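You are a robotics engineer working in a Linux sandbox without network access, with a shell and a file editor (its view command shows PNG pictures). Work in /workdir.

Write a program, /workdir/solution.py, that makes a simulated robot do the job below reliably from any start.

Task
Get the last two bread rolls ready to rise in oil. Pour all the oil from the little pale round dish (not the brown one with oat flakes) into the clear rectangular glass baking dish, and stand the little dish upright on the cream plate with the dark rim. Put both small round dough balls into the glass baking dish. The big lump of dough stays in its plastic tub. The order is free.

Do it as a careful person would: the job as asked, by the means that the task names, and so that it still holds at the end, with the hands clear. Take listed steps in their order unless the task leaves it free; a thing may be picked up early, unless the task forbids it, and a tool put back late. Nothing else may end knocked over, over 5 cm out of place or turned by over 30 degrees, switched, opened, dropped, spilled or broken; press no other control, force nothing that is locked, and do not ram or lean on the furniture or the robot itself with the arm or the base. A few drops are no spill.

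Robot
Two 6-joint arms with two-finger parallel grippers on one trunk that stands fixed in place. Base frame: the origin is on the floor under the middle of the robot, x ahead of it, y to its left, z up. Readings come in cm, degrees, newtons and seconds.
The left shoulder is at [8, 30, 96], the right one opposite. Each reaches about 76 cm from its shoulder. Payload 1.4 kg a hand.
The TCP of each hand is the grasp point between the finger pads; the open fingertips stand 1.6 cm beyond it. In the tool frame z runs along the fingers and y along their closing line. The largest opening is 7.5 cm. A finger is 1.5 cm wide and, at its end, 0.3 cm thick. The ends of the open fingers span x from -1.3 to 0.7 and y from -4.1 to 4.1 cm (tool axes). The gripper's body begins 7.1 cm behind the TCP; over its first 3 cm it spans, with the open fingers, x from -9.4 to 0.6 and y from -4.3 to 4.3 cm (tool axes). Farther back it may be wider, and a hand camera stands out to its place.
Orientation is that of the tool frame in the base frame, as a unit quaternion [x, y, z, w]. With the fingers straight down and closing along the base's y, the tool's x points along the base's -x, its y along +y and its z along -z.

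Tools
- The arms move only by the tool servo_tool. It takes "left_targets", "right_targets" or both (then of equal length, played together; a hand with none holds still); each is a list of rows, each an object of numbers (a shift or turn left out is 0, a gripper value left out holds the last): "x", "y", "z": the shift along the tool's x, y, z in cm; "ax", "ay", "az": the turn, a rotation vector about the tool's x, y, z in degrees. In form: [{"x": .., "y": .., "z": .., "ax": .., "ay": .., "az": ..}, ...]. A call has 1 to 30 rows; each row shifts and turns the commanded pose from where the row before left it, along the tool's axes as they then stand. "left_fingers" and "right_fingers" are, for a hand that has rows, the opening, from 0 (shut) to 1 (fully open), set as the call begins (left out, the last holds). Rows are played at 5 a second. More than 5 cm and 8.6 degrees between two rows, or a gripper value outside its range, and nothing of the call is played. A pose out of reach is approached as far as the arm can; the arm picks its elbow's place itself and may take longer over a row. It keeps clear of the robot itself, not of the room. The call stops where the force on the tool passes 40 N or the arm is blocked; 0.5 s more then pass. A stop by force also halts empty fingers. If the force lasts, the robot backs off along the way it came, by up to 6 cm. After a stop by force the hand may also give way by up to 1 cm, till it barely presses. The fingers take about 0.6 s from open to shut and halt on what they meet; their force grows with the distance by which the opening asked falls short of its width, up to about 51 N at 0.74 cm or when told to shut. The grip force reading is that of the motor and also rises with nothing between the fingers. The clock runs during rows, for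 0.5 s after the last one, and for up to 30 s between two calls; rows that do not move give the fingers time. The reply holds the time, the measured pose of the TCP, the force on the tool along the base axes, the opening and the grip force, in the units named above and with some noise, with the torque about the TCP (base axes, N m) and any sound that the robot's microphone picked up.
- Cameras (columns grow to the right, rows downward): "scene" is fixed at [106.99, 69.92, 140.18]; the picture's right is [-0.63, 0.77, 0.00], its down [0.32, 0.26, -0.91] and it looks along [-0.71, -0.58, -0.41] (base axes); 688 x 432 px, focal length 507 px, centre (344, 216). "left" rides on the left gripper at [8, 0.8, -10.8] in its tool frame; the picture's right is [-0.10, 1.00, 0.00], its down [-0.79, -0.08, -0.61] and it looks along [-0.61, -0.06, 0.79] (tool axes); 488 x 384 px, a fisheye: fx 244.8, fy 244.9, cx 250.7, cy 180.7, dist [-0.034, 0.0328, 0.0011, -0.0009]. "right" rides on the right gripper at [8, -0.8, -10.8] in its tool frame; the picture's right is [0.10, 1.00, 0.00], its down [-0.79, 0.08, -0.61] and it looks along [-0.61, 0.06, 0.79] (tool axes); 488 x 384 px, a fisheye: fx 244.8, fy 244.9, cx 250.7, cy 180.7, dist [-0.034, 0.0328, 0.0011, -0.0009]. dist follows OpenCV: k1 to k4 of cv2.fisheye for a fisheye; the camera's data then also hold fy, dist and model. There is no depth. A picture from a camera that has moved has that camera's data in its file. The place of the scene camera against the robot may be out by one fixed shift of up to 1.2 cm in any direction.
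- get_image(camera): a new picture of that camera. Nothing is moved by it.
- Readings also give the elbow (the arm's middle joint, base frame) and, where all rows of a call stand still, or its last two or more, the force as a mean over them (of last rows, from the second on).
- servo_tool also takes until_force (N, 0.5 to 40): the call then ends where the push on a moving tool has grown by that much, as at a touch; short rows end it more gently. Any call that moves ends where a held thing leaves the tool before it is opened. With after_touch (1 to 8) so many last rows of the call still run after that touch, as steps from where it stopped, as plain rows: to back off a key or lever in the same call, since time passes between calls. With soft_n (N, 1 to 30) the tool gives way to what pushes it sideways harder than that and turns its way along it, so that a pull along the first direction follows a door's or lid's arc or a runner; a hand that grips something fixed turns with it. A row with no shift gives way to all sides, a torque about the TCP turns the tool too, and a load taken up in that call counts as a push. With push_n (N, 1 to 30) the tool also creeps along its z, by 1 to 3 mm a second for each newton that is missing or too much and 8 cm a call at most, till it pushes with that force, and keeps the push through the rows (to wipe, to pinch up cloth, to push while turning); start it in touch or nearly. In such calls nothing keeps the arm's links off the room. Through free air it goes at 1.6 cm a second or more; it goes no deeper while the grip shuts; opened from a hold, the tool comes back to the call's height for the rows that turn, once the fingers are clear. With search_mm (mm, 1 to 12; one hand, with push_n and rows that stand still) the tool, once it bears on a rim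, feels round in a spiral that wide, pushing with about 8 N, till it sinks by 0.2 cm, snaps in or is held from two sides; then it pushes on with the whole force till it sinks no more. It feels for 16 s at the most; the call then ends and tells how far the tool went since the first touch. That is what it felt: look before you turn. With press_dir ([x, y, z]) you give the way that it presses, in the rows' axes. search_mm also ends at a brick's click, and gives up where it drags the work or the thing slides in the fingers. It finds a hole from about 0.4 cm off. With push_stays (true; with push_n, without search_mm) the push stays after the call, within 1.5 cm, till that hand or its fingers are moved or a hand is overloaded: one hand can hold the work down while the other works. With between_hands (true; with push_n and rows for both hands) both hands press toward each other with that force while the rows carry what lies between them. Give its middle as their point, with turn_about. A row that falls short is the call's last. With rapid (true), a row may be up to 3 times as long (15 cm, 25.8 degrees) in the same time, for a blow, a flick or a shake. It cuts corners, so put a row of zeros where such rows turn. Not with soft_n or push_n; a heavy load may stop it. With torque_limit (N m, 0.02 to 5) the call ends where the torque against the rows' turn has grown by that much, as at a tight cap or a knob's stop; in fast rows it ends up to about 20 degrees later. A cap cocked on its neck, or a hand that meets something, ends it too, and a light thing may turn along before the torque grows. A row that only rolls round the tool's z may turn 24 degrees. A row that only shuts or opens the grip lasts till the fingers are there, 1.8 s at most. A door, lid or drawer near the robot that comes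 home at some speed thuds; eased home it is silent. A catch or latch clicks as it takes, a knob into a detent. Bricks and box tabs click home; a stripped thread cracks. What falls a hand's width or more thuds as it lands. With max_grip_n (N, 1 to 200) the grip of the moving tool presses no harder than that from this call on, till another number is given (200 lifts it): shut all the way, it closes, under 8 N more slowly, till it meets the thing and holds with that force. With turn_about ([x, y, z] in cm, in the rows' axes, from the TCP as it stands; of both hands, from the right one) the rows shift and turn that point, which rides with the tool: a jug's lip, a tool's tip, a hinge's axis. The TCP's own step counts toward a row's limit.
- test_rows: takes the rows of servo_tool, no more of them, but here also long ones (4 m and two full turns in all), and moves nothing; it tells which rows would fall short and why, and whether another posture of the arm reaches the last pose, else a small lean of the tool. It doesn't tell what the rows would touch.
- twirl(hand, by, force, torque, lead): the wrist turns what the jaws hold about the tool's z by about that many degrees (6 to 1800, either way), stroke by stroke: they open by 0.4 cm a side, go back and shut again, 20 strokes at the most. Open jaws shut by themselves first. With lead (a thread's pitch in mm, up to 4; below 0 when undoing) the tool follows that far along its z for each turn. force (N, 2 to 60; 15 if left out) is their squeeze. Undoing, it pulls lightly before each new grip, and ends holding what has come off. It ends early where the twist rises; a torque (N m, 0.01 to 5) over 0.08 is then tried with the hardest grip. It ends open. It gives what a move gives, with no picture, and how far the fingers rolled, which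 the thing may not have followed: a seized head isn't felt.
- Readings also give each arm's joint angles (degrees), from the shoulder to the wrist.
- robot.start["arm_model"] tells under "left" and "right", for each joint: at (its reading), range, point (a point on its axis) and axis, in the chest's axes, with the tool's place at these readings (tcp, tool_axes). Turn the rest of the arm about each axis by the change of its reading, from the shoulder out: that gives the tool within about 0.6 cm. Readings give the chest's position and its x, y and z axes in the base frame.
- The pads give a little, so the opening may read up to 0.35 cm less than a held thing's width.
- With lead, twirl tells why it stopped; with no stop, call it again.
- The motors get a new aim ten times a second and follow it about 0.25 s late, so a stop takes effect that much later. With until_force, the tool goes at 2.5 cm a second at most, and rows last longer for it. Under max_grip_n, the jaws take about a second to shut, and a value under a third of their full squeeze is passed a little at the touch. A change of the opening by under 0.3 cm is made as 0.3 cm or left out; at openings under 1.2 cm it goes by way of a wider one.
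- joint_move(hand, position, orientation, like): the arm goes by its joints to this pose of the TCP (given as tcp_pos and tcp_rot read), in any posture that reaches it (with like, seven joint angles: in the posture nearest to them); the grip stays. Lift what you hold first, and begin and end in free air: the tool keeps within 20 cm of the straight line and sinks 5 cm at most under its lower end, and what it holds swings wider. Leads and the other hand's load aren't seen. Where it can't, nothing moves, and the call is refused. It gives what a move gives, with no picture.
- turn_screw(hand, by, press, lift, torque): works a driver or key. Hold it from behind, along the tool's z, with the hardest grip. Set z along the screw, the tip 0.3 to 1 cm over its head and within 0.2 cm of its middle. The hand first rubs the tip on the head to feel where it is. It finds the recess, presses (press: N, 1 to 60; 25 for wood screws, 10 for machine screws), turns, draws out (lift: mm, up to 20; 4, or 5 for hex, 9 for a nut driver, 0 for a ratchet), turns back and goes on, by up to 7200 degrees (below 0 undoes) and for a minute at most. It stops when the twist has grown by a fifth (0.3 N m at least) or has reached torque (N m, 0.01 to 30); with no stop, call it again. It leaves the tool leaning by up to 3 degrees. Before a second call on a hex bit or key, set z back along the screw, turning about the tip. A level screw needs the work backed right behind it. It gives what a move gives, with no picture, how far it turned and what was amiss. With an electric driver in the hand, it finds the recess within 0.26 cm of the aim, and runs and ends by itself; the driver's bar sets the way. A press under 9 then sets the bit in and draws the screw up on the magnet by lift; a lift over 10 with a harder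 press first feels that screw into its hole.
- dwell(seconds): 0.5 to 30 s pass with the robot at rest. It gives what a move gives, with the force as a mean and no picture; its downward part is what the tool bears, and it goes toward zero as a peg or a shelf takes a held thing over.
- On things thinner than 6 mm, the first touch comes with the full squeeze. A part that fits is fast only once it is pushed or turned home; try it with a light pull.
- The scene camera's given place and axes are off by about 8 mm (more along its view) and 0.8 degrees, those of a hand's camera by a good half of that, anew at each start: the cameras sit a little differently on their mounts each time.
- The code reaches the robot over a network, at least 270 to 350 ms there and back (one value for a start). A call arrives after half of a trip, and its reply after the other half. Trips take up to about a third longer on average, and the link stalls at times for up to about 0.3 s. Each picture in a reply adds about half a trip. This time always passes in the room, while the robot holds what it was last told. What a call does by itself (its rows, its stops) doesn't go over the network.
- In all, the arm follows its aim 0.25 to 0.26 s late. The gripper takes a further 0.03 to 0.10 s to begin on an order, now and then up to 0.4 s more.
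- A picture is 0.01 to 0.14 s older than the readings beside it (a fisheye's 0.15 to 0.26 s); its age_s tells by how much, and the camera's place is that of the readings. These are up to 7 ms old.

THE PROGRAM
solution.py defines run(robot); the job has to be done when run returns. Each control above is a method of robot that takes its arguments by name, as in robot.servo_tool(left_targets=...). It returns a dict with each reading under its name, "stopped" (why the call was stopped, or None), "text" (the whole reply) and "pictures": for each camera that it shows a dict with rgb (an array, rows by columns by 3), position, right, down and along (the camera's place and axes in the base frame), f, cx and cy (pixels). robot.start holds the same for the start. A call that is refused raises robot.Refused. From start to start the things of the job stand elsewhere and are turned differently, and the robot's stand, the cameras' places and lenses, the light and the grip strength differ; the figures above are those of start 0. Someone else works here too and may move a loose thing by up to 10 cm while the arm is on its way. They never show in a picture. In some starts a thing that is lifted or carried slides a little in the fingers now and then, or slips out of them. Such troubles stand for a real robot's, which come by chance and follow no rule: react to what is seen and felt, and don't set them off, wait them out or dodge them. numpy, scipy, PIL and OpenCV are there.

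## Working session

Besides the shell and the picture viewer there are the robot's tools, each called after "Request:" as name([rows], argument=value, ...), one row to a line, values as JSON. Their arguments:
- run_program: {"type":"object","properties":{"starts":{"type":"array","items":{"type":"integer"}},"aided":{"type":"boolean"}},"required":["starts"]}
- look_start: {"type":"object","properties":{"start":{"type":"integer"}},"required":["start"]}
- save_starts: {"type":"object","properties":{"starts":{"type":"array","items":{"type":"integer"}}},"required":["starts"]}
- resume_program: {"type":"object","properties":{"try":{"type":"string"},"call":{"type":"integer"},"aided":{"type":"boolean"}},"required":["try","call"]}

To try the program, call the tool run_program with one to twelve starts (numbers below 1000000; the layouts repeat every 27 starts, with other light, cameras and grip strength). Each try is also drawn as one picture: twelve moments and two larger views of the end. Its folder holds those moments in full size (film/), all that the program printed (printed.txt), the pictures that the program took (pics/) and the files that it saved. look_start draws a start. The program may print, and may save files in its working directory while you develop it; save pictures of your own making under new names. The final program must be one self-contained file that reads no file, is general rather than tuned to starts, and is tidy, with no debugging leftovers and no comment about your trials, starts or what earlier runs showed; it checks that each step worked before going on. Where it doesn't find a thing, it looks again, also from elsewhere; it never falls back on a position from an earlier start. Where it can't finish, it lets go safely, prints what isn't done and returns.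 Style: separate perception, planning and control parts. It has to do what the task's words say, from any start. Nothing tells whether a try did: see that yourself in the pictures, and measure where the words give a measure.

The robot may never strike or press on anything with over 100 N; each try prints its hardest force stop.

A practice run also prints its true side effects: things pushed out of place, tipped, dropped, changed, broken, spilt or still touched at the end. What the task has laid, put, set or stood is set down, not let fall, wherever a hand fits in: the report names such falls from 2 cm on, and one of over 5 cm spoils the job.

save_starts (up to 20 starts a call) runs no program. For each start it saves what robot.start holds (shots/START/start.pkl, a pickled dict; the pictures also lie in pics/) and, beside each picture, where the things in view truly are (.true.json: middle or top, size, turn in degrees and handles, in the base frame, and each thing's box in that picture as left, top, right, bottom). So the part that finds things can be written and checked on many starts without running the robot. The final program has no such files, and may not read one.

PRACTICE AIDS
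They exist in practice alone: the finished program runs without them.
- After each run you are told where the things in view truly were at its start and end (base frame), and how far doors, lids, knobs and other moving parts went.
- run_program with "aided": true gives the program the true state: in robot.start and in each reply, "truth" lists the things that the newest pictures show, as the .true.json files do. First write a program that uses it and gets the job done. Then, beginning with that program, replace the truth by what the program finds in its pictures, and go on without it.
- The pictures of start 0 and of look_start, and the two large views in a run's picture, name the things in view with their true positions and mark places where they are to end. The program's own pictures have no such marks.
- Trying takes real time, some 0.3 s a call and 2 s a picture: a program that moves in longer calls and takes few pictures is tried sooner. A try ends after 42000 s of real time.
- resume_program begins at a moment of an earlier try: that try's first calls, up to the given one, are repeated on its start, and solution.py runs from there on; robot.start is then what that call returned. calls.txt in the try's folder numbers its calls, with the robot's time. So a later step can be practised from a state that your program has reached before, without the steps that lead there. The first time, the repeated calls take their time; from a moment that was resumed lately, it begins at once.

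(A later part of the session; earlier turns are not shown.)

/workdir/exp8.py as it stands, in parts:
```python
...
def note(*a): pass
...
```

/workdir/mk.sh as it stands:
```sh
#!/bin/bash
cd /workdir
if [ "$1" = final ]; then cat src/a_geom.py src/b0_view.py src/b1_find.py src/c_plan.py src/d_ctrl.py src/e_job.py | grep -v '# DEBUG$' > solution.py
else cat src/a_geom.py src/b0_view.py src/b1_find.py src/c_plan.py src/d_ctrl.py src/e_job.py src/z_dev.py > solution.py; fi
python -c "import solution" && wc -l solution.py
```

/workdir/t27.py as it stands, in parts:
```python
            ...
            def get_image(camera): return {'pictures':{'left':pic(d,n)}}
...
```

```bash
cd /workdir && cat src/e_job.py
```

```text
# ============================================ The job =============================================

LOOKOUTS = [(42, -10), (46, 42), (48, 16), (64, -12), (64, 42), (66, 14), (46, -30), (52, 56)]
GLASS_LOOKOUTS = [(54, 20), (54, 6), (54, 34), (64, 20), (44, 20)]
# The bowl's wall curves, so the opening tells how deep the fingers sit on it.
WIDEST_PINCH, SURE_PINCH, SLIPPING_PINCH, EMPTY_PINCH = 1.4, 0.93, 0.8, 0.08
# A bowl that swings down pries the fingers apart by more than this, and hangs about that much lower.
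PRIED_APART, HANG = 0.3, 5.0
DOUGH_FORCE, DOUGH_NARROWEST = 1.0, 2.4
# How far, along the tool's axes, a ball may lie from the middle of the pads without being squeezed out.
BALL_LEEWAY = np.array([0.95, 1.3, 1.1])


@dataclass
class Hold:
    """A thing in the fingers: who holds it, how, and where it stood, in that arm's readings."""
    arm: Arm
    shape: Shape
    origin: np.ndarray
    in_tool: np.ndarray
    tilt_error: np.ndarray = field(default_factory=pose)
    width: float = FULL_OPENING

    @property
    def height_error(self):
        return self.origin[2, 3] - WORKTOP - self.shape.height

    @property
    def in_bowl(self):
        """The tool's read pose in the frame of the bowl, when that is truly level."""
        return inverse(self.in_tool @ self.tilt_error)


class Job:
    """The steps of the job, each of which checks its own result."""

    def __init__(self, robot):
        self.arms = [Arm(robot, hand) for hand in HANDS]
        self.eyes, self.world, self.hold = Eyes(robot), World(), None
        self.poured, self.spilt, self.bowl_on_plate, self.regrips = False, False, False, 0
        self.balls_in_glass, self.ball_astray, self.ball_tries = 0, False, 0

    # Finding things

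    def use(self, arm):
        for other in self.arms:
            if other is not arm:
                other.park()
        return arm

    def look_down_on(self, target, **stand_off):
        arm = self.use(min(self.arms, key=lambda arm: distance(arm.kinematics.base, target)))
        arm.travel(viewpoint(arm.kinematics, target, **stand_off), opening=FULL_OPENING, max_grip_n=200.0)
        return self.eyes.look(arm.hand)

    def search(self, shape):
        """Looks closely wherever the scene camera suspects the thing, then all over the worktop."""
        def wanted(seen):
            return in_work_area(seen.place) and not (shape is BALL and self.world.in_glass(seen.place))

        hints = [seen.place for seen in detect(self.eyes.look("scene"), shape, WORK_AREA, 8) if wanted(seen)]
        for target in sorted(hints[:2], key=lambda place: place[0] * (shape is BALL)) + LOOKOUTS:
            view = self.look_down_on(target)
            found = list(filter(wanted, detect(view, shape, around(target, 16), 5)))
            if found:
                seen = likeliest(found, target, 0.02)
                if shape is not BALL:
                    self.eyes.anchor(shape, seen, view)
                return seen.place
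        raise NotFound(f"no {shape.name} was found")

    def spot(self, view, shape, place):
        """Finds the thing again from close by, where it was or up to a hand's length from there."""
        found = (detect(view, shape, around(place, 4), 3) or detect(view, shape, around(place, 13), 5)
                 or detect(view, shape, around(place, 2), 2, FAINT_MATCH))
        return likeliest(found, place, 0.05)

    def find_glass(self):
        """Looks with the scene camera, again with both arms out of the way, and last with a hand."""
        found = detect(self.eyes.look("scene"), GLASS, WORK_AREA, 8)
        if not found:
            self.use(None)
            found = detect(self.eyes.look("scene"), GLASS, WORK_AREA, 8)
        for target in GLASS_LOOKOUTS:
            found = found or detect(self.look_down_on(target, back=20.0, height=27.0), GLASS, around(target, 16))
        if not found:
            raise NotFound("no glass dish was found")
        return likeliest(found, np.mean(WORK_AREA, 0), 0.003).place

    def glance(self):
        """Follows the glass dish and the plate with the scene camera; tells whether either has moved."""
        view, world, moved = self.eyes.look("scene"), self.world, False
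        for name, shape, least_shift in (("glass", GLASS, 1.5), ("plate", PLATE, 3.0)):
            old = getattr(world, name)
            if old is None:
                continue
            found = detect(view, shape, around(old, 1), 1, FAINT_MATCH) + detect(view, shape, around(old, 14), 3)
            seen = likeliest(found, old, 0.01)
            if seen is not None and seen.match > GOOD_MATCH:
                turned = abs((old[2] - seen.place[2] + 90) % 180 - 90)
                changed = distance(old, seen.place) > least_shift or turned > 6
                moved |= changed
                if changed or shape is GLASS:
                    setattr(world, name, seen.place)
        return moved

    def take_stock(self):
        """Brings the places of the glass dish, the plate and the loose balls up to date."""
        world = self.world
        if world.glass is None:
            world.glass = self.find_glass()
        else:
            self.glance()
        balls = detect(self.eyes.look("scene"), BALL, WORK_AREA, 8, CLEAR_MATCH)
        world.loose_balls = [seen.place for seen in balls if not world.in_glass(seen.place)]

    # The oil

    def do_oil(self):
        world = self.world
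        if self.hold is None:
            world.plate = self.search(PLATE)
            world.bowl = self.search(BOWL)
            self.take_stock()
            if self.poured and distance(world.bowl, world.plate) < PLATE_RADIUS and self.check_bowl():
                return
            self.pick_bowl()
        if not self.poured:
            self.pour()
        self.stand_bowl_on_plate()
        if not self.check_bowl():
            raise Mishap("the oil dish is not seen standing empty on the plate")

    def choose_pinch(self):
        options = list(itertools.product(self.arms, (-1, 1), PINCH_LEANS))
        ratings = [rate_oil_job(arm.kinematics, self.world, bowl_pinch(side, lean), not self.poured)
                   + 0.1 * (side == arm.side) - 0.25 * lean for arm, side, lean in options]
        note('ratings', {'%s%+d/%d' % (arm.hand[0], side, lean): round(float(value) + 11.25, 1) for (arm, side, lean), value in zip(options, ratings)})  # DEBUG
        if max(ratings) == -np.inf:
            raise Mishap("no hand can get at the oil dish")
        arm, side, lean = options[np.argmax(ratings)]
        return arm, bowl_pinch(side, lean)

    def hover_over_bowl(self):
        """Brings a hand over the bowl's wall; gives the arm, its pinch, the bowl's axes, and its pose as read."""
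        world = self.world
        for _ in range(4):
            (arm, pinch), planned = self.choose_pinch(), world.bowl
            level = spin(plan_bowl_pick(arm.kinematics, world, pinch)[0])
            rim = pose([*planned[:2], WORKTOP + BOWL_HEIGHT], level)
            hover = rim @ shifted(pinch, 6.0 * up_the_wall(side_of(pinch)))
            self.use(arm).travel(hover, opening=PINCH_OPENING, max_grip_n=200.0)
            view = self.eyes.look(arm.hand)
            seen = self.spot(view, BOWL, planned)
            if seen is None:
                break
            world.bowl = seen.place
            self.eyes.anchor(BOWL, seen, view)
            if not self.glance() and distance(planned, world.bowl) < 2.5:
                return arm, pinch, level, seen.to_readings @ pose([*world.bowl[:2], WORKTOP + BOWL_HEIGHT], level)
        raise Mishap("the oil dish is not where it was")

    def lower_onto_wall(self, arm, pinch, bowl):
        """Takes the open fingers down astride the wall by sight; gives the bowl's pose as last seen."""
        for height in (3.0, 0.0):
            arm.settle(bowl @ shifted(pinch, height * up_the_wall(side_of(pinch))))
            view = self.eyes.look(arm.hand)
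            in_tool, match = fit_bowl_in_hand(view, inverse(view.tool) @ bowl, False)
            standing = view.tool @ in_tool
            if match < 0.4 or gap(bowl, standing)[0] > 0.8 + 0.3 * height:
                if height > 0 and not self.world.in_glass(self.world.bowl):
                    raise Mishap("the oil dish has moved")
                standing = bowl
            bowl = pose(standing[:3, 3], bowl[:3, :3])
        arm.settle(bowl @ pinch, tries=2)
        return standing

    def pick_bowl(self):
        """Pinches the wall nearly down to the floor, anew if the grip is poor, and lifts the bowl level."""
        arm, pinch, level, bowl = self.hover_over_bowl()
        self.bowl_on_plate = False
        for tries_left in (2, 1, 0):
            standing = self.lower_onto_wall(arm, pinch, bowl)
            bowl[:3, 3] = standing[:3, 3]
            self.hold = Hold(arm, BOWL, standing, inverse(arm.pose) @ standing, pose(axes=standing[:3, :3].T @ level))
            arm.grip(0.0, rows=4)
            if SURE_PINCH < arm.opening < WIDEST_PINCH or not tries_left:
                break
            pinch = shifted(pinch, (0.3 if arm.opening > SURE_PINCH else -0.25) * up_the_wall(side_of(pinch)))
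            arm.grip(PINCH_OPENING, rows=2)
            self.hold = None
        self.hold.width = arm.opening
        self.watch_bowl()
        for lift in (2.0, CARRY_LIFT):
            arm.settle(pose(bowl[:3, 3] + lift * UP, level) @ self.hold.in_bowl, 0.8, 2)
            self.watch_bowl()
            if arm.opening < SLIPPING_PINCH and self.regrips < 3:
                self.regrips += 1
                self.give_up_hold("the oil dish has slid down in the fingers")

    def watch_bowl(self, view=None):
        """Measures how the bowl now sits in the fingers; tells whether it has slid."""
        hold = self.hold
        lost, hanging = hold.arm.opening < EMPTY_PINCH, hold.arm.opening > hold.width + PRIED_APART
        self.spilt |= (lost or hanging) and not self.poured and hold.width > EMPTY_PINCH
        if lost:
            self.hold = None
            raise Mishap("the oil dish is not in the fingers")
        if hanging:
            self.give_up_hold("the oil dish has swung down in the fingers")
        in_tool, match = fit_bowl_in_hand(view or self.eyes.look(hold.arm.hand), hold.in_tool, True)
        slid = match > 0.4 and any(gap(in_tool, hold.in_tool) > (0.5, 3.0))
        if slid:
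            hold.in_tool = in_tool
        return slid

    def pour(self):
        hold, arm = self.hold, self.hold.arm
        self.glance()
        for _ in range(5):
            option, room = plan_pour(arm.kinematics, self.world.glass, hold.in_bowl)
            note('pour', option, room)  # DEBUG
            if room < 3:
                self.give_up_hold(f"the {arm.hand} hand cannot reach the glass dish")
            path = shifted(pour_poses(option, np.linspace(0, POUR_TILT, 57), hold.in_bowl), hold.height_error * UP)
            arm.travel(path[0], path[0][2, 3], speed=10.0, turn_speed=25.0)
            if not self.watch_bowl() | self.glance():
                break
        else:
            raise Mishap("the oil dish or the glass dish keeps shifting")
        arm.play(list(path[1:]))
        arm.wait(3.0)
        self.watch_bowl()
        self.poured = (arm.pose @ hold.in_tool)[2, 2] < np.cos(np.radians(POUR_TILT - 17))
        arm.play(list(path[np.round(28 * (1 + np.cos(np.linspace(0, np.pi, 27)[1:]))).astype(int)]))
        if not self.poured:
            raise Mishap("the oil dish was not tipped far enough")

    def stand_bowl_on_plate(self):
        hold, arm, world = self.hold, self.hold.arm, self.world
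        self.watch_bowl()
        self.glance()
        for _ in range(5):
            planned = world.plate
            bowl, room = plan_bowl_place(arm.kinematics, world, hold.in_bowl)
            if room < LEAST_ROOM:
                self.give_up_hold(f"the {arm.hand} hand cannot reach the plate")
            goal = shifted(bowl @ hold.in_bowl, hold.height_error * UP)
            arm.travel(shifted(goal, CARRY_LIFT * UP), goal[2, 3] + CARRY_LIFT)
            if self.glance():
                continue
            arm.move(shifted(goal, 4.0 * UP), speed=8.0)
            view = self.eyes.look(arm.hand)
            seen = self.spot(view, PLATE, planned)
            if seen is not None:
                world.plate = seen.place
            if not self.watch_bowl(view) | self.glance() and distance(planned, world.plate) < 2.5:
                break
        else:
            raise Mishap("the plate does not stay where it is")
        if seen is not None:
            goal = seen.to_readings @ shifted(bowl, [*(world.plate - planned)[:2], 0]) @ inverse(hold.in_tool)
        self.set_down(goal)
        world.bowl = world.plate

    def check_bowl(self):
        """Whether the bowl is seen to stand upright and empty on the floor of the plate."""
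        world = self.world
        for back in (11.0, 4.0):
            view = self.look_down_on(world.plate, back=back)
            plates, bowls = (detect(view, shape, around(world.plate, 13), 4) for shape in (PLATE, BOWL))
            if plates and bowls and bowls[0].match > CLEAR_MATCH:
                world.plate, world.bowl = plates[0].place, bowls[0].place
                self.bowl_on_plate = distance(plates[0].frame[:, 3], bowls[0].frame[:, 3]) < 4.0
                self.poured = not has_oil(view, bowls[0].frame)
                break
        return self.poured and self.bowl_on_plate

    # The dough

    def do_balls(self):
        while True:
            if self.hold is None:
                self.take_stock()
                if self.ball_astray:
                    self.count_balls()
                if self.balls_in_glass >= 2 and not self.world.loose_balls:
                    return
                self.pick_ball(self.search(BALL))
            self.lay_ball_in_glass()

    def count_balls(self):
        """Looks into the glass dish for a ball that was lost from sight and does not lie outside it."""
        world = self.world
        missing = 2 - len(world.loose_balls)
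        for back in (16.0, 7.0, None):
            if self.balls_in_glass < missing:
                view = self.look_down_on(world.glass, back=back, height=22.0) if back else self.eyes.look("scene")
                found = [seen.place for seen in detect(view, BALL, around(world.glass, 17), 8)
                         if depth_in_glass(seen.place, world.glass) > 0.5][:missing]
                for place in found:
                    world.add_laid_ball(place)
                self.balls_in_glass = max(self.balls_in_glass, len(found))
        self.ball_astray = self.balls_in_glass < missing

    def choose_ball_grip(self, ball):
        """The arm and its pose in the ball's frame, judged from one picture of ball and dishes."""
        world = self.world
        found = detect(self.eyes.look("scene"), BALL, around(ball, 4), 2)
        place = found[0].place if found and distance(found[0].place, ball) < 4 else ball
        world.loose_balls = [other for other in world.loose_balls if distance(other, place) > 4]
        for arm in sorted(self.arms, key=lambda arm: distance(arm.kinematics.base, ball)):
            grip, room = plan_ball_pick(arm.kinematics, world, place, ball - place, self.ball_tries)
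            if room > (-0.5 if self.ball_tries < 3 else -1.2):
                return arm, grip
        raise Mishap("no hand can get at the dough ball")

    def hover_over_ball(self, ball):
        """Brings an open hand over the ball; gives the arm, its pose in the ball's frame, and the sighting."""
        for _ in range(4):
            arm, grip = self.choose_ball_grip(ball)
            hover = shifted(grip, [*ball[:2], WORKTOP + BALL_MIDDLE + 8.5])
            self.use(arm).travel(hover, opening=BALL_OPENING, max_grip_n=200.0)
            seen = self.spot(self.eyes.look(arm.hand), BALL, ball)
            if seen is None or self.world.in_glass(seen.place):
                break
            planned, ball = ball, seen.place
            if not self.glance() and distance(planned, ball) < 3:
                return arm, grip, seen
        raise Mishap("the dough ball is not where it was")

    def spot_ball(self, view, place, least_match=FAINT_MATCH):
        """The ball, if it is seen about where it is expected."""
        found = detect(view, BALL, around(place, 4), 3, least_match)
        return likeliest([seen for seen in found if distance(seen.place, place) < 4.2], place, 0.05)

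    def lower_round_ball(self, arm, grip, seen):
        """Takes the open fingers down to the worktop on both sides of the ball, anew if they miss it."""
        arm.settle(shifted(grip, seen.frame[:3, 3] + 4.5 * UP), 0.5, 2, 10.0)
        near = self.spot_ball(self.eyes.look(arm.hand), seen.place)
        if near is None or distance(near.place, seen.place) > 2.5:
            raise Mishap("the dough ball has moved")
        for leeway in (1.0, 1.25, 1.5):
            arm.touch_down(shifted(grip, near.frame[:3, 3]))
            near = self.spot_ball(self.eyes.look(arm.hand), seen.place, CLEAR_MATCH) or near
            miss = (near.frame[:3, 3] + grip[:3, 3] - arm.pose[:3, 3]) @ arm.pose[:3, :3]
            note('miss', miss)  # DEBUG
            if np.all(np.abs(miss) < leeway * BALL_LEEWAY):
                return
            arm.move(shifted(arm.aim, 4.0 * UP), shifted(grip, near.frame[:3, 3] + 4.5 * UP), speed=8.0)
        raise Mishap("the fingers did not get down round the dough ball")

    def pick_ball(self, ball):
        self.ball_tries += 1
        arm, grip, seen = self.hover_over_ball(ball)
        self.lower_round_ball(arm, grip, seen)
        self.hold = Hold(arm, BALL, arm.pose @ inverse(grip), inverse(grip))
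        arm.grip(DOUGH_NARROWEST, DOUGH_FORCE)
        arm.let_grip_settle()
        arm.move(shifted(arm.aim, 2.0 * UP), speed=3.0)
        arm.let_grip_settle()

    def lay_ball_in_glass(self):
        hold, arm, world = self.hold, self.hold.arm, self.world
        for _ in range(4):
            self.watch_ball()
            goal, room = plan_ball_place(arm.kinematics, world, hold.in_tool)
            if room < LEAST_ROOM:
                self.give_up_hold(f"the {arm.hand} hand finds no room in the glass dish")
            goal = shifted(goal, hold.height_error * UP)
            arm.travel(shifted(goal, 8.0 * UP), goal[2, 3] + 8.0, speed=12.0)
            if not self.glance():
                break
        else:
            raise Mishap("the glass dish does not stay where it is")
        self.watch_ball()
        arm.settle(shifted(goal, 0.3 * UP), 0.5, 2, 7.0)
        self.watch_ball()
        place = (goal @ hold.in_tool)[:3, 3]
        world.add_laid_ball(place)
        self.ball_astray = True
        self.release()
        view = self.eyes.look(arm.hand)
        if self.spot_ball(view, place) is not None or is_dough(view, pose(place)):
            self.balls_in_glass, self.ball_astray, self.ball_tries = self.balls_in_glass + 1, False, 0

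    def watch_ball(self):
        """Fingers that have run to their stop and show no dough are empty; they open so as to carry nothing off."""
        arm = self.hold.arm
        if arm.opening < DOUGH_NARROWEST + 0.2 and not dough_in_fingers(self.eyes.look(arm.hand)):
            self.hold, self.ball_astray = None, True
            arm.grip(RELEASE_OPENING, rows=2)
            raise Mishap("the dough ball has slipped out")

    # Letting go and starting afresh

    def release(self):
        hold, arm = self.hold, self.hold.arm
        arm.grip(PINCH_OPENING if hold.shape is BOWL else RELEASE_OPENING, rows=2)
        self.hold, away = None, UP
        if hold.shape is BOWL:
            away = (arm.pose @ hold.in_tool)[:3, :3] @ up_the_wall(side_of(hold.in_bowl))
        arm.move(shifted(arm.aim, 4.0 * away), shifted(arm.aim, 4.0 * away + 3.0 * UP), speed=8.0)

    def set_down(self, goal):
        self.hold.arm.touch_down(goal)
        self.release()

    def put_back(self):
        arm, goal = self.hold.arm, self.hold.origin @ inverse(self.hold.in_tool)
        if distance(arm.pose[:, 3], goal[:, 3]) > 2.5:
            arm.travel(shifted(goal, HANG * UP), goal[2, 3] + CARRY_LIFT + HANG, speed=10.0, turn_speed=25.0)
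        self.set_down(goal)

    def give_up_hold(self, reason):
        self.put_back()
        raise Mishap(reason)

    def recover(self):
        """Checks that a held thing is still there, or takes the empty hands out of the way."""
        if self.hold is None:
            for arm in self.arms:
                arm.park()
        else:
            self.hold.arm.wait(0.5)
            self.watch_bowl() if self.hold.shape is BOWL else self.watch_ball()

    def attempt(self, step, patience):
        """Repeats the step till it works or the patience is used up; a fruitless search costs more of it."""
        while patience > 0:
            try:
                self.recover()
                return step()
            except (Mishap, self.eyes.robot.Refused) as trouble:
                print(f"{trouble}; looking again")
                note('MISHAP', trouble)  # DEBUG
                patience -= 4 if isinstance(trouble, NotFound) else 1

    def let_go(self):
        if self.hold is not None:
            self.put_back()
        self.recover()

    def left_to_do(self):
        balls = self.balls_in_glass
        states = {"the oil is not poured into the glass dish": self.poured,
                  "the oil dish slipped while full, so oil may be spilt": not self.spilt,
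                  "the oil dish does not stand on the plate": self.bowl_on_plate,
                  f"only {balls} of the 2 dough balls are seen in the glass dish": balls >= 2}
        return [text for text, done in states.items() if not done]


def run(robot):
    job = Job(robot)
    for step, patience in ((job.do_oil, 8), (job.do_balls, 12)):
        job.attempt(step, patience)
        job.attempt(job.let_go, 3)
    for text in job.left_to_do():
        print("Not done:", text)
```

```bash
cd /workdir && ./mk.sh final && cp solution.py old/final_058.py && grep -c "note(\|DEBUG" solution.py; python -c "
import solution; print('ok')"
```

```text
1404 solution.py
0
ok
```

Request:
run_program(starts=[52037,52038,52039,52040,52041,52042,52043,52044,52045,52046,52047,52048], aided=false)

```text
start 52037: the program ran to its end; ended at 240 s after 116 calls; force stops 0; side effects: none; picture: runs/058_start52037/film.png
truly, at the start (base frame, cm): oil dish middle [40.2, -10.6, 91.5], turned 158.0 degrees; glass baking dish middle [51.0, 25.0, 92.7], turned 0.0 degrees; side plate middle [57.0, 0.0, 90.9], turned -90.0 degrees; dough ball middle [55.9, 46.1, 91.5]; glass dish top [51.0, 25.0, 90.5], turned 0.0 degrees; dough ball middle [43.0, 45.9, 91.5]; middle bench cupboard drawer middle [55.0, 35.0, 77.9], slid to 0.0 (shut 0.0, open 47.5)
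truly, at the end (base frame, cm): oil dish middle [57.2, -0.2, 91.9], turned -158.0 degrees; glass baking dish middle [51.0, 25.0, 92.7], turned 0.0 degrees; side plate middle [57.0, 0.0, 90.9], turned -90.0 degrees; dough ball middle [57.7, 25.5, 92.1]; glass dish top [51.0, 25.0, 90.5], turned 0.0 degrees; dough ball middle [44.9, 25.3, 92.1]; middle bench cupboard drawer middle [55.0, 35.0, 77.9], slid to 0.0 (shut 0.0, open 47.5)
truly, parts that move: middle bench cupboard drawer slides from 0 (shut) to 475 (open) mm: 0 at the start, 0 to 0 on the way, 0 at the end; right bench cupboard drawer slides from 0 (shut) to 475 (open) mm: 0 at the start, 0 to 0 on the way, 0 at the end; kitchen scale tare button slides from 0 (shut) to 2 (open) mm: -0 at the start, -0 to -0 on the way, -0 at the end

start 52038: the program ran to its end; ended at 253 s after 124 calls; force stops 0; side effects: none; picture: runs/058_start52038/film.png
truly, at the start (base frame, cm): oil dish middle [41.2, -5.2, 91.5], turned -102.0 degrees; glass baking dish middle [50.0, 23.8, 92.7], turned 179.0 degrees; side plate middle [57.0, 0.0, 90.9], turned -90.0 degrees; dough ball middle [55.9, 46.1, 91.5]; glass dish top [50.0, 23.8, 90.5], turned 179.0 degrees; dough ball middle [43.0, 45.9, 91.5]; middle bench cupboard drawer middle [55.0, 35.0, 77.9], slid to 0.0 (shut 0.0, open 47.5)
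truly, at the end (base frame, cm): oil dish middle [57.0, 0.0, 91.9], turned -47.0 degrees; glass baking dish middle [50.0, 23.8, 92.7], turned 179.0 degrees; side plate middle [57.0, 0.0, 90.9], turned -90.0 degrees; dough ball middle [44.7, 24.3, 92.1]; glass dish top [50.0, 23.8, 90.5], turned 179.0 degrees; dough ball middle [57.5, 24.2, 92.1]; middle bench cupboard drawer middle [55.0, 35.0, 77.9], slid to 0.0 (shut 0.0, open 47.5)
truly, parts that move: middle bench cupboard drawer slides from 0 (shut) to 475 (open) mm: 0 at the start, 0 to 0 on the way, 0 at the end; right bench cupboard drawer slides from 0 (shut) to 475 (open) mm: 0 at the start, 0 to 0 on the way, 0 at the end; kitchen scale tare button slides from 0 (shut) to 2 (open) mm: -0 at the start, -0 to -0 on the way, -0 at the end

start 52039: the program ran to its end; ended at 234 s after 120 calls; force stops 0; side effects: none; picture: runs/058_start52039/film.png
truly, at the start (base frame, cm): oil dish middle [51.1, -11.3, 91.5], turned 92.0 degrees; glass baking dish middle [56.4, 12.4, 92.7], turned 173.0 degrees; side plate middle [67.0, -15.0, 90.9], turned -90.0 degrees; dough ball middle [65.9, 31.1, 91.5]; glass dish top [56.4, 12.4, 90.5], turned 173.0 degrees; dough ball middle [53.0, 30.9, 91.5]; right bench cupboard drawer middle [65.0, -40.0, 77.9], slid to 0.0 (shut 0.0, open 47.5); middle bench cupboard drawer middle [65.0, 20.0, 77.9], slid to 0.0 (shut 0.0, open 47.5)
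truly, at the end (base frame, cm): oil dish middle [67.1, -15.1, 91.9], turned 70.0 degrees; glass baking dish middle [56.4, 12.4, 92.7], turned 173.0 degrees; side plate middle [67.0, -15.0, 90.9], turned -90.0 degrees; dough ball middle [50.4, 13.1, 92.0]; glass dish top [56.4, 12.4, 90.5], turned 173.0 degrees; dough ball middle [61.0, 11.4, 92.1]
truly, parts that move: right bench cupboard drawer slides from 0 (shut) to 475 (open) mm: 0 at the start, 0 to 0 on the way, 0 at the end; middle bench cupboard drawer slides from 0 (shut) to 475 (open) mm: 0 at the start, 0 to 0 on the way, 0 at the end; kitchen scale tare button slides from 0 (shut) to 2 (open) mm: -0 at the start, -0 to -0 on the way, -0 at the end

start 52040: the program ran to its end; ended at 247 s after 120 calls; force stops 0; side effects: none; picture: runs/058_start52040/film.png
truly, at the start (base frame, cm): oil dish middle [40.1, -11.2, 91.5], turned -37.0 degrees; glass baking dish middle [56.0, 20.0, 92.7], turned 0.0 degrees; side plate middle [62.0, -5.0, 90.9], turned -90.0 degrees; dough ball middle [60.9, 41.1, 91.5]; glass dish top [56.0, 20.0, 90.5], turned 0.0 degrees; dough ball middle [48.0, 40.9, 91.5]; right bench cupboard drawer middle [60.0, -30.0, 77.9], slid to 0.0 (shut 0.0, open 47.5); middle bench cupboard drawer middle [60.0, 30.0, 77.9], slid to 0.0 (shut 0.0, open 47.5)
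truly, at the end (base frame, cm): oil dish middle [61.5, -4.7, 91.9], turned 6.0 degrees; glass baking dish middle [56.0, 20.0, 92.7], turned 0.0 degrees; side plate middle [62.0, -5.0, 90.9], turned -90.0 degrees; dough ball middle [58.5, 20.3, 92.1]; glass dish top [56.0, 20.0, 90.5], turned 0.0 degrees; dough ball middle [48.4, 19.9, 92.2]
truly, parts that move: right bench cupboard drawer slides from 0 (shut) to 475 (open) mm: 0 at the start, 0 to 0 on the way, 0 at the end; middle bench cupboard drawer slides from 0 (shut) to 475 (open) mm: 0 at the start, 0 to 0 on the way, 0 at the end; kitchen scale tare button slides from 0 (shut) to 2 (open) mm: -0 at the start, -0 to -0 on the way, -0 at the end

start 52041: the program ran to its end; ended at 241 s after 125 calls; force stops 0; side effects: none; picture: runs/058_start52041/film.png
truly, at the start (base frame, cm): oil dish middle [41.8, -10.4, 91.5], turned 43.0 degrees; glass baking dish middle [56.0, 15.0, 92.7], turned 0.0 degrees; side plate middle [62.0, -10.0, 90.9], turned -90.0 degrees; dough ball middle [60.9, 36.1, 91.5]; glass dish top [56.0, 15.0, 90.5], turned 0.0 degrees; dough ball middle [48.0, 35.9, 91.5]; right bench cupboard drawer middle [60.0, -35.0, 77.9], slid to 0.0 (shut 0.0, open 47.5); middle bench cupboard drawer middle [60.0, 25.0, 77.9], slid to 0.0 (shut 0.0, open 47.5)
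truly, at the end (base frame, cm): oil dish middle [62.1, -10.2, 91.9], turned 23.0 degrees; glass baking dish middle [56.0, 15.0, 92.7], turned 0.0 degrees; side plate middle [62.0, -10.0, 90.9], turned -90.0 degrees; dough ball middle [58.7, 15.2, 92.1]; glass dish top [56.0, 15.0, 90.5], turned 0.0 degrees; dough ball middle [48.8, 15.2, 92.1]
truly, parts that move: right bench cupboard drawer slides from 0 (shut) to 475 (open) mm: 0 at the start, 0 to 0 on the way, 0 at the end; middle bench cupboard drawer slides from 0 (shut) to 475 (open) mm: 0 at the start, 0 to 0 on the way, 0 at the end; kitchen scale tare button slides from 0 (shut) to 2 (open) mm: -0 at the start, -0 to -0 on the way, -0 at the end

start 52042: the program ran to its end; ended at 244 s after 121 calls; force stops 1, the hardest at 40 N; side effects: none; picture: runs/058_start52042/film.png
truly, at the start (base frame, cm): oil dish middle [42.6, -10.7, 91.5], turned 108.0 degrees; glass baking dish middle [56.0, 15.0, 92.7], turned 0.0 degrees; side plate middle [62.0, -10.0, 90.9], turned -90.0 degrees; dough ball middle [60.9, 36.1, 91.5]; glass dish top [56.0, 15.0, 90.5], turned 0.0 degrees; dough ball middle [48.0, 35.9, 91.5]; right bench cupboard drawer middle [60.0, -35.0, 77.9], slid to 0.0 (shut 0.0, open 47.5); middle bench cupboard drawer middle [60.0, 25.0, 77.9], slid to 0.0 (shut 0.0, open 47.5)
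truly, at the end (base frame, cm): oil dish middle [62.1, -10.0, 91.9], turned 89.0 degrees; glass baking dish middle [56.0, 15.0, 92.7], turned 0.0 degrees; side plate middle [62.0, -10.0, 90.9], turned -90.0 degrees; dough ball middle [48.2, 16.2, 92.1]; glass dish top [56.0, 15.0, 90.5], turned 0.0 degrees; dough ball middle [60.8, 15.5, 92.1]
truly, parts that move: right bench cupboard drawer slides from 0 (shut) to 475 (open) mm: 0 at the start, 0 to 0 on the way, 0 at the end; middle bench cupboard drawer slides from 0 (shut) to 475 (open) mm: 0 at the start, 0 to 0 on the way, 0 at the end; kitchen scale tare button slides from 0 (shut) to 2 (open) mm: -0 at the start, -0 to -0 on the way, -0 at the end
stopped in row 6 (left hand): the force on the tool passed its limit at 40 N (the readings are from after the stop); the commanded pose is now the measured one; looking again

start 52043: the program ran to its end; ended at 219 s after 113 calls; force stops 0; side effects: none; picture: runs/058_start52043/film.png
truly, at the start (base frame, cm): oil dish middle [43.6, 3.8, 91.5], turned 21.0 degrees; glass baking dish middle [56.0, 30.0, 92.7], turned 0.0 degrees; side plate middle [62.0, 5.0, 90.9], turned -90.0 degrees; dough ball middle [60.9, 51.1, 91.5]; glass dish top [56.0, 30.0, 90.5], turned 0.0 degrees; dough ball middle [48.0, 50.9, 91.5]; right bench cupboard drawer middle [60.0, -20.0, 77.9], slid to 0.0 (shut 0.0, open 47.5)
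truly, at the end (base frame, cm): oil dish middle [62.0, 4.7, 91.9], turned 53.0 degrees; glass baking dish middle [56.0, 30.0, 92.7], turned 0.0 degrees; side plate middle [62.0, 5.0, 90.9], turned -90.0 degrees; dough ball middle [48.5, 31.0, 92.1]; glass dish top [56.0, 30.0, 90.5], turned 0.0 degrees; dough ball middle [62.5, 30.3, 92.2]
truly, parts that move: right bench cupboard drawer slides from 0 (shut) to 475 (open) mm: 0 at the start, 0 to 0 on the way, 0 at the end; middle bench cupboard drawer slides from 0 (shut) to 475 (open) mm: 0 at the start, 0 to 0 on the way, 0 at the end; kitchen scale tare button slides from 0 (shut) to 2 (open) mm: -0 at the start, -0 to -0 on the way, -0 at the end

start 52044: the program ran to its end; ended at 232 s after 120 calls; force stops 0; side effects: none; picture: runs/058_start52044/film.png
truly, at the start (base frame, cm): oil dish middle [41.1, -11.1, 91.5], turned 157.0 degrees; glass baking dish middle [56.0, 15.0, 92.7], turned 0.0 degrees; side plate middle [62.0, -10.0, 90.9], turned -90.0 degrees; dough ball middle [60.9, 36.1, 91.5]; glass dish top [56.0, 15.0, 90.5], turned 0.0 degrees; dough ball middle [48.0, 35.9, 91.5]; right bench cupboard drawer middle [60.0, -35.0, 77.9], slid to 0.0 (shut 0.0, open 47.5); middle bench cupboard drawer middle [60.0, 25.0, 77.9], slid to 0.0 (shut 0.0, open 47.5)
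truly, at the end (base frame, cm): oil dish middle [62.4, -9.9, 91.9], turned 142.0 degrees; glass baking dish middle [56.0, 15.0, 92.7], turned 0.0 degrees; side plate middle [62.0, -10.0, 90.9], turned -90.0 degrees; dough ball middle [58.9, 15.1, 92.1]; glass dish top [56.0, 15.0, 90.5], turned 0.0 degrees; dough ball middle [48.8, 14.8, 92.0]
truly, parts that move: right bench cupboard drawer slides from 0 (shut) to 475 (open) mm: 0 at the start, 0 to 0 on the way, 0 at the end; middle bench cupboard drawer slides from 0 (shut) to 475 (open) mm: 0 at the start, 0 to 0 on the way, 0 at the end; kitchen scale tare button slides from 0 (shut) to 2 (open) mm: -0 at the start, -0 to -0 on the way, -0 at the end

start 52045: the program ran to its end; ended at 264 s after 128 calls; force stops 0; side effects: none; picture: runs/058_start52045/film.png
truly, at the start (base frame, cm): oil dish middle [46.0, -1.0, 91.5], turned 97.0 degrees; glass baking dish middle [52.7, 29.3, 92.7], turned -180.0 degrees; side plate middle [62.0, 0.0, 90.9], turned -90.0 degrees; dough ball middle [60.9, 46.1, 91.5]; glass dish top [52.7, 29.3, 90.5], turned -180.0 degrees; dough ball middle [48.0, 45.9, 91.5]; right bench cupboard drawer middle [60.0, -25.0, 77.9], slid to 0.0 (shut 0.0, open 47.5)
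truly, at the end (base frame, cm): oil dish middle [61.8, -0.2, 91.9], turned 124.0 degrees; glass baking dish middle [52.7, 29.3, 92.7], turned -180.0 degrees; side plate middle [62.0, 0.0, 90.9], turned -90.0 degrees; dough ball middle [45.2, 28.6, 92.1]; glass dish top [52.7, 29.3, 90.5], turned -180.0 degrees; dough ball middle [58.9, 28.0, 92.1]
truly, parts that move: right bench cupboard drawer slides from 0 (shut) to 475 (open) mm: 0 at the start, 0 to 0 on the way, 0 at the end; middle bench cupboard drawer slides from 0 (shut) to 475 (open) mm: 0 at the start, 0 to 0 on the way, 0 at the end; kitchen scale tare button slides from 0 (shut) to 2 (open) mm: -0 at the start, -0 to -0 on the way, -0 at the end

start 52046: the program ran to its end; ended at 254 s after 134 calls; force stops 0; side effects: none; picture: runs/058_start52046/film.png
truly, at the start (base frame, cm): oil dish middle [53.9, -15.5, 91.5], turned 51.0 degrees; glass baking dish middle [63.8, 17.9, 92.7], turned 172.0 degrees; side plate middle [72.0, -10.0, 90.9], turned -90.0 degrees; dough ball middle [70.9, 36.1, 91.5]; glass dish top [63.8, 17.9, 90.5], turned 172.0 degrees; dough ball middle [58.0, 35.9, 91.5]; right bench cupboard drawer middle [70.0, -35.0, 77.9], slid to 0.0 (shut 0.0, open 47.5); middle bench cupboard drawer middle [70.0, 25.0, 77.9], slid to 0.0 (shut 0.0, open 47.5)
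truly, at the end (base frame, cm): oil dish middle [71.7, -10.2, 91.9], turned 63.0 degrees; glass baking dish middle [63.8, 17.9, 92.7], turned 172.0 degrees; side plate middle [72.0, -10.0, 90.9], turned -90.0 degrees; dough ball middle [56.1, 19.7, 92.1]; glass dish top [63.8, 17.9, 90.5], turned 172.0 degrees; dough ball middle [69.6, 17.4, 92.1]
truly, parts that move: right bench cupboard drawer slides from 0 (shut) to 475 (open) mm: 0 at the start, 0 to 0 on the way, 0 at the end; middle bench cupboard drawer slides from 0 (shut) to 475 (open) mm: 0 at the start, 0 to 0 on the way, 0 at the end; kitchen scale tare button slides from 0 (shut) to 2 (open) mm: -0 at the start, -0 to -0 on the way, -0 at the end

start 52047: the program ran to its end; ended at 240 s after 129 calls; force stops 0; side effects: none; picture: runs/058_start52047/film.png
truly, at the start (base frame, cm): oil dish middle [50.0, -6.6, 91.5], turned 112.0 degrees; glass baking dish middle [62.1, 13.1, 92.7], turned -178.0 degrees; side plate middle [72.0, -10.0, 90.9], turned -90.0 degrees; dough ball middle [70.9, 36.1, 91.5]; glass dish top [62.1, 13.1, 90.5], turned -178.0 degrees; dough ball middle [58.0, 35.9, 91.5]; middle bench cupboard drawer middle [70.0, 25.0, 77.9], slid to 0.0 (shut 0.0, open 47.5); right bench cupboard drawer middle [70.0, -35.0, 77.9], slid to 0.0 (shut 0.0, open 47.5)
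truly, at the end (base frame, cm): oil dish middle [71.6, -10.1, 91.9], turned 94.0 degrees; glass baking dish middle [61.9, 13.2, 92.7], turned -178.0 degrees; side plate middle [72.0, -10.0, 90.9], turned -90.0 degrees; dough ball middle [65.7, 13.1, 92.1]; glass dish top [61.9, 13.2, 90.5], turned -178.0 degrees; dough ball middle [55.3, 12.8, 92.1]
truly, parts that move: middle bench cupboard drawer slides from 0 (shut) to 475 (open) mm: 0 at the start, 0 to 0 on the way, 0 at the end; right bench cupboard drawer slides from 0 (shut) to 475 (open) mm: 0 at the start, 0 to 0 on the way, 0 at the end; kitchen scale tare button slides from 0 (shut) to 2 (open) mm: -0 at the start, -0 to -0 on the way, -0 at the end

start 52048: the program ran to its end; ended at 234 s after 124 calls; force stops 0; side effects: none; picture: runs/058_start52048/film.png
truly, at the start (base frame, cm): oil dish middle [42.5, -18.4, 91.5], turned 159.0 degrees; glass baking dish middle [51.3, 2.7, 92.7], turned -1.0 degrees; side plate middle [62.0, -20.0, 90.9], turned -90.0 degrees; dough ball middle [60.9, 26.1, 91.5]; glass dish top [51.3, 2.7, 90.5], turned -1.0 degrees; dough ball middle [48.0, 25.9, 91.5]; right bench cupboard drawer middle [60.0, -45.0, 77.9], slid to 0.0 (shut 0.0, open 47.5); middle bench cupboard drawer middle [60.0, 15.0, 77.9], slid to 0.0 (shut 0.0, open 47.5)
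truly, at the end (base frame, cm): oil dish middle [62.3, -20.0, 91.9], turned 140.0 degrees; glass baking dish middle [51.3, 2.7, 92.7], turned -1.0 degrees; side plate middle [62.0, -20.0, 90.9], turned -90.0 degrees; dough ball middle [54.5, 0.4, 92.0]; glass dish top [51.3, 2.7, 90.5], turned -1.0 degrees; dough ball middle [47.1, 3.3, 92.1]
truly, parts that move: right bench cupboard drawer slides from 0 (shut) to 475 (open) mm: 0 at the start, 0 to 0 on the way, 0 at the end; middle bench cupboard drawer slides from 0 (shut) to 475 (open) mm: 0 at the start, 0 to 0 on the way, 0 at the end; kitchen scale tare button slides from 0 (shut) to 2 (open) mm: -0 at the start, -0 to -0 on the way, -0 at the end
```

```bash
cd /workdir && cat runs/058_start52042/printed.txt; echo; cat runs/058_start52042/calls.txt | cut -c1-220 | sed -n 1,125p; ls runs/058_start52042 runs/058_start52042/film; ls runs/058_start52042/pics | tr '\n' ' '; for s in runs/058_*; do echo $s $(cat $s/printed.txt | wc -l); done
```

```text
stopped in row 6 (left hand): the force on the tool passed its limit at 40 N (the readings are from after the stop); the commanded pose is now the measured one; looking again

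1 3.9 s servo_tool
2 8.3 s servo_tool
3 8.7 s get_image
4 14.5 s servo_tool
5 14.8 s get_image
6 15.8 s get_image
7 16.8 s get_image
8 20.4 s servo_tool
9 20.8 s get_image
10 21.9 s get_image
11 22.5 s get_image
12 24.1 s get_image
13 29.4 s servo_tool
14 29.8 s get_image
15 30.6 s get_image
16 31.3 s get_image
17 33.9 s servo_tool
18 35.1 s servo_tool
19 35.5 s get_image
20 37.9 s servo_tool
21 39.4 s servo_tool
22 40.7 s servo_tool
23 41.0 s get_image
24 43.2 s servo_tool
25 43.6 s get_image
26 45.6 s servo_tool
27 47.2 s servo_tool
28 47.6 s get_image
29 51.4 s servo_tool
30 51.8 s get_image
31 52.5 s get_image
32 58.8 s servo_tool
33 59.1 s get_image
34 59.8 s get_image
35 67.3 s servo_tool
36 73.4 s servo_tool
37 77.2 s dwell
38 77.6 s get_image
39 84.0 s servo_tool
40 84.3 s get_image
41 85.0 s get_image
42 89.2 s servo_tool
43 89.5 s get_image
44 92.3 s servo_tool
45 92.7 s get_image
46 93.6 s get_image
47 96.3 s servo_tool
48 97.8 s servo_tool
49 99.3 s servo_tool
50 100.8 s servo_tool
51 102.3 s servo_tool
52 103.9 s servo_tool
53 105.4 s servo_tool
54 107.9 s servo_tool
55 111.5 s servo_tool
56 111.9 s get_image
57 117.9 s servo_tool
58 118.3 s get_image
59 119.3 s get_image
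60 120.8 s get_image
61 124.8 s servo_tool
62 125.2 s get_image
63 126.7 s get_image
64 129.5 s servo_tool
65 129.8 s get_image
66 130.6 s get_image
67 133.2 s servo_tool
68 134.5 s servo_tool
69 134.9 s get_image
70 137.4 s servo_tool
71 138.9 s servo_tool
72 140.4 s servo_tool
73 141.9 s servo_tool
74 143.3 s servo_tool
75 145.1 s servo_tool
76 145.5 s get_image
77 149.7 s servo_tool
78 151.7 s dwell
79 154.5 s servo_tool
80 156.4 s dwell
81 162.1 s servo_tool
82 162.5 s get_image
83 165.7 s servo_tool
84 167.2 s servo_tool
85 168.7 s servo_tool
86 170.8 s servo_tool
87 177.1 s servo_tool
88 177.5 s get_image
89 178.5 s get_image
90 183.8 s servo_tool
91 184.2 s get_image
92 186.0 s get_image
93 190.3 s servo_tool
94 190.7 s get_image
95 192.1 s get_image
96 195.2 s servo_tool
97 195.6 s get_image
98 196.3 s get_image
99 198.9 s servo_tool
100 200.2 s servo_tool
101 200.6 s get_image
102 203.3 s servo_tool
103 204.8 s servo_tool
104 206.3 s servo_tool
105 207.8 s servo_tool
106 209.3 s servo_tool
107 209.7 s get_image
108 213.6 s servo_tool
109 215.5 s dwell
110 218.3 s servo_tool
111 220.2 s dwell
112 225.7 s servo_tool
113 226.1 s get_image
114 229.8 s servo_tool
115 231.3 s servo_tool
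116 232.8 s servo_tool
117 235.3 s servo_tool
118 235.7 s get_image
119 236.6 s get_image
120 237.8 s get_image
121 243.8 s servo_tool
runs/058_start52042:
calls.txt
film
film.png
pics
printed.txt
solution.py

runs/058_start52042/film:
00_0s.png
01_16s.png
02_24s.png
03_51s.png
04_67s.png
05_90s.png
06_112s.png
07_121s.png
08_150s.png
09_186s.png
10_220s.png
11_244s.png
000_left.json 000_left.png 000_right.json 000_right.png 000_scene.json 000_scene.png 004_scene.json 004_scene.png 007_right.json 007_right.png 008_scene.json 008_scene.png 009_scene.json 009_scene.png 011_right.json 011_right.png 012_scene.json 012_scene.png 013_scene.json 013_scene.png 014_scene.json 014_scene.png 017_right.json 017_right.png 018_scene.json 018_scene.png 019_scene.json 019_scene.png 022_right.json 022_right.png 027_right.json 027_right.png 030_right.json 030_right.png 033_right.json 033_right.png 036_right.json 036_right.png 037_scene.json 037_scene.png 040_right.json 040_right.png 041_scene.json 041_scene.png 047_right.json 047_right.png 050_right.json 050_right.png 051_scene.json 051_scene.png 053_scene.json 053_scene.png 055_right.json 055_right.png 056_scene.json 056_scene.png 069_right.json 069_right.png 072_scene.json 072_scene.png 073_scene.json 073_scene.png 074_scene.json 074_scene.png 076_left.json 076_left.png 077_scene.json 077_scene.png 079_left.json 079_left.png 080_scene.json 080_scene.png 083_left.json 083_left.png 091_left.json 091_left.png 099_scene.json 099_scene.png 106_scene.json 106_scene.png 107_scene.json 107_scene.png 109_left.json 109_left.png 110_scene.json 110_scene.png 112_left.json 112_left.png 113_scene.json 113_scene.png 115_left.json 115_left.png 116_scene.json 116_scene.png 119_left.json 119_left.png 126_left.json 126_left.png 133_scene.json 133_scene.png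 138_left.json 138_left.png 139_scene.json 139_scene.png 140_scene.json 140_scene.png runs/058_start52037 0
runs/058_start52038 0
runs/058_start52039 0
runs/058_start52040 0
runs/058_start52041 0
runs/058_start52042 1
runs/058_start52043 0
runs/058_start52044 0
runs/058_start52045 0
runs/058_start52046 0
runs/058_start52047 0
runs/058_start52048 0
```

View /workdir/runs/058_start52042/film.png

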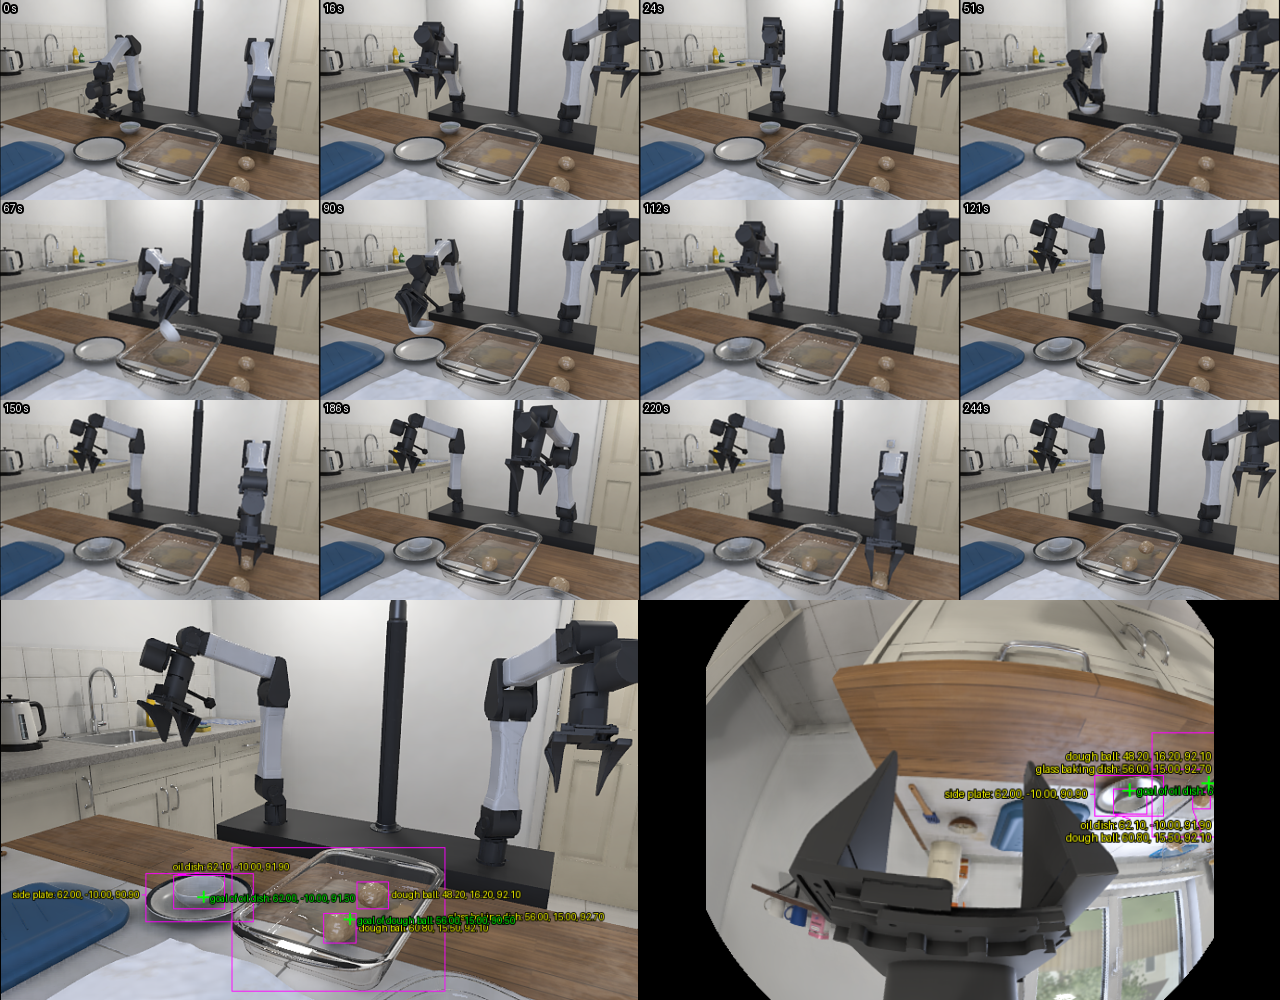

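```bash
cd /workdir && cmp solution.py old/final_058.py && sed -n '/^class Arm/,/^class Eyes/p' src/d_ctrl.py | head -220; cat > solution.py <<'EOF'
def run(robot):
    print(robot.start["text"])
    for cam in ("scene", "left"):
        robot.get_image(camera=cam)
    print(robot.dwell(seconds=1.0)["text"])
EOF
```

```text
class Arm:
    """Moves one hand through poses in the base frame and keeps its readings."""
    SAFE_HEIGHT = WORKTOP + GLASS_HEIGHT + 4.5

    def __init__(self, robot, hand):
        self.robot, self.hand = robot, hand
        self.side = 1 if hand == "left" else -1
        self.kinematics = Kinematics(robot.start, hand)
        self.rest = pose([28, self.side * 46, 112], tool_axes(self.side * 5, 20))
        self.read(robot.start)
        self.aim = self.pose

    def read(self, readings):
        self.pose = tool_pose(readings, self.hand)
        self.opening = readings[self.hand + "_gripper_width"]

    def rows(self, path):
        """The servo rows for this path, with overlong steps split up."""
        rows, last = [], self.aim
        for goal in path:
            for left in range(int(max(gap(last, goal) / (4.8, 8.4))) + 1, 0, -1):
                step = inverse(last) @ between(last, goal, 1 / left)
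                values = map(float, [*step[:3, 3], *rotvec(step[:3, :3])])
                rows.append(dict(zip(("x", "y", "z", "ax", "ay", "az"), values)))
                last = last @ step
        return rows

    def play(self, path, opening=None, **options):
        rows = self.rows(path)
        if opening is not None:
            options[self.hand + "_fingers"] = float(opening / FULL_OPENING)
        for first in range(0, len(rows), 30):
            reply = self.robot.servo_tool(**{self.hand + "_targets": rows[first:first + 30]}, **options)
            self.read(reply)
            if reply["stopped"]:
                break
        note('  %s t=%.1f aim %s lag %s %s open %.2f F %s %s' % (self.hand, reply['time_s'], path[-1][:3, 3], self.pose[:3, 3] - path[-1][:3, 3], rotvec(self.pose[:3, :3] @ path[-1][:3, :3].T).round(1), self.opening, reply[self.hand + '_wrist_force'], reply['stopped'] or ''), *[l for l in reply['text'].split('\n') if 'reach' in l or 'sound' in l or 'hear' in l])  # DEBUG
        arrived = not reply["stopped"] and all(gap(path[-1], self.pose) < (3.5, 8.0))
        self.aim = path[-1] if arrived else self.pose
        if not arrived:
            raise Mishap(reply["stopped"] or f"the {self.hand} hand fell short of its goal")

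    def move(self, *waypoints, speed=16.0, turn_speed=36.0, **options):
        self.play(within_reach(self.kinematics, eased_path([self.aim, *waypoints], speed, turn_speed)), **options)

    def travel(self, goal, height=SAFE_HEIGHT, **options):
        """Goes to the goal above everything that stands on the worktop."""
        lifted = [shifted(end, max(0, height - end[2, 3]) * UP) for end in (self.aim, goal)]
        self.move(*lifted, goal, **options)

    def park(self):
        if gap(self.pose, self.rest)[0] > 3:
            self.travel(self.rest)

    def ahead_of(self, goal):
        """The aim that takes the hand to the goal while the joints lag as they do now."""
        return pose(goal[:3, 3] + self.aim[:3, 3] - self.pose[:3, 3],
                    goal[:3, :3] @ self.pose[:3, :3].T @ self.aim[:3, :3])

    def settle(self, goal, tolerance=0.25, tries=3, speed=5.0):
        """Brings the readings to the goal in spite of the joints' sag and friction."""
        for _ in range(tries):
            if any(gap(goal, self.pose) > (tolerance, 1.5)):
                self.move(self.ahead_of(goal), speed=speed, turn_speed=12.0)

    def touch_down(self, goal):
        """Lowers the hand at the goal's place till it no longer follows, then eases off.

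        Friction stalls the joints as well, so a halt well above the goal counts only under a firmer push.
        """
        self.settle(shifted(goal, 1.1 * UP), 0.5, 1)
        for _ in range(9):
            height = self.pose[2, 3]
            self.move(self.ahead_of(pose([*goal[:2, 3], height - 0.6], goal[:3, :3])), speed=3.0)
            least_lead = 0.9 if self.pose[2, 3] < goal[2, 3] + 0.6 else 2.0
            if height - self.pose[2, 3] < 0.15 and self.pose[2, 3] - self.aim[2, 3] > least_lead:
                break
        self.move(shifted(self.aim, (self.pose[2, 3] - self.aim[2, 3]) * UP), speed=4.0)

    def grip(self, opening, force=200.0, rows=3):
        self.play([self.aim] * rows, opening, max_grip_n=force)

    def wait(self, seconds):
        self.read(self.robot.dwell(seconds=seconds))
        note('  wait open %.2f' % self.opening)  # DEBUG

    def let_grip_settle(self):
        """Waits till the fingers no longer sink into what they hold."""
        for _ in range(4):
            opening = self.opening
            self.wait(1.0)
            if opening - self.opening < 0.1:
                break
```

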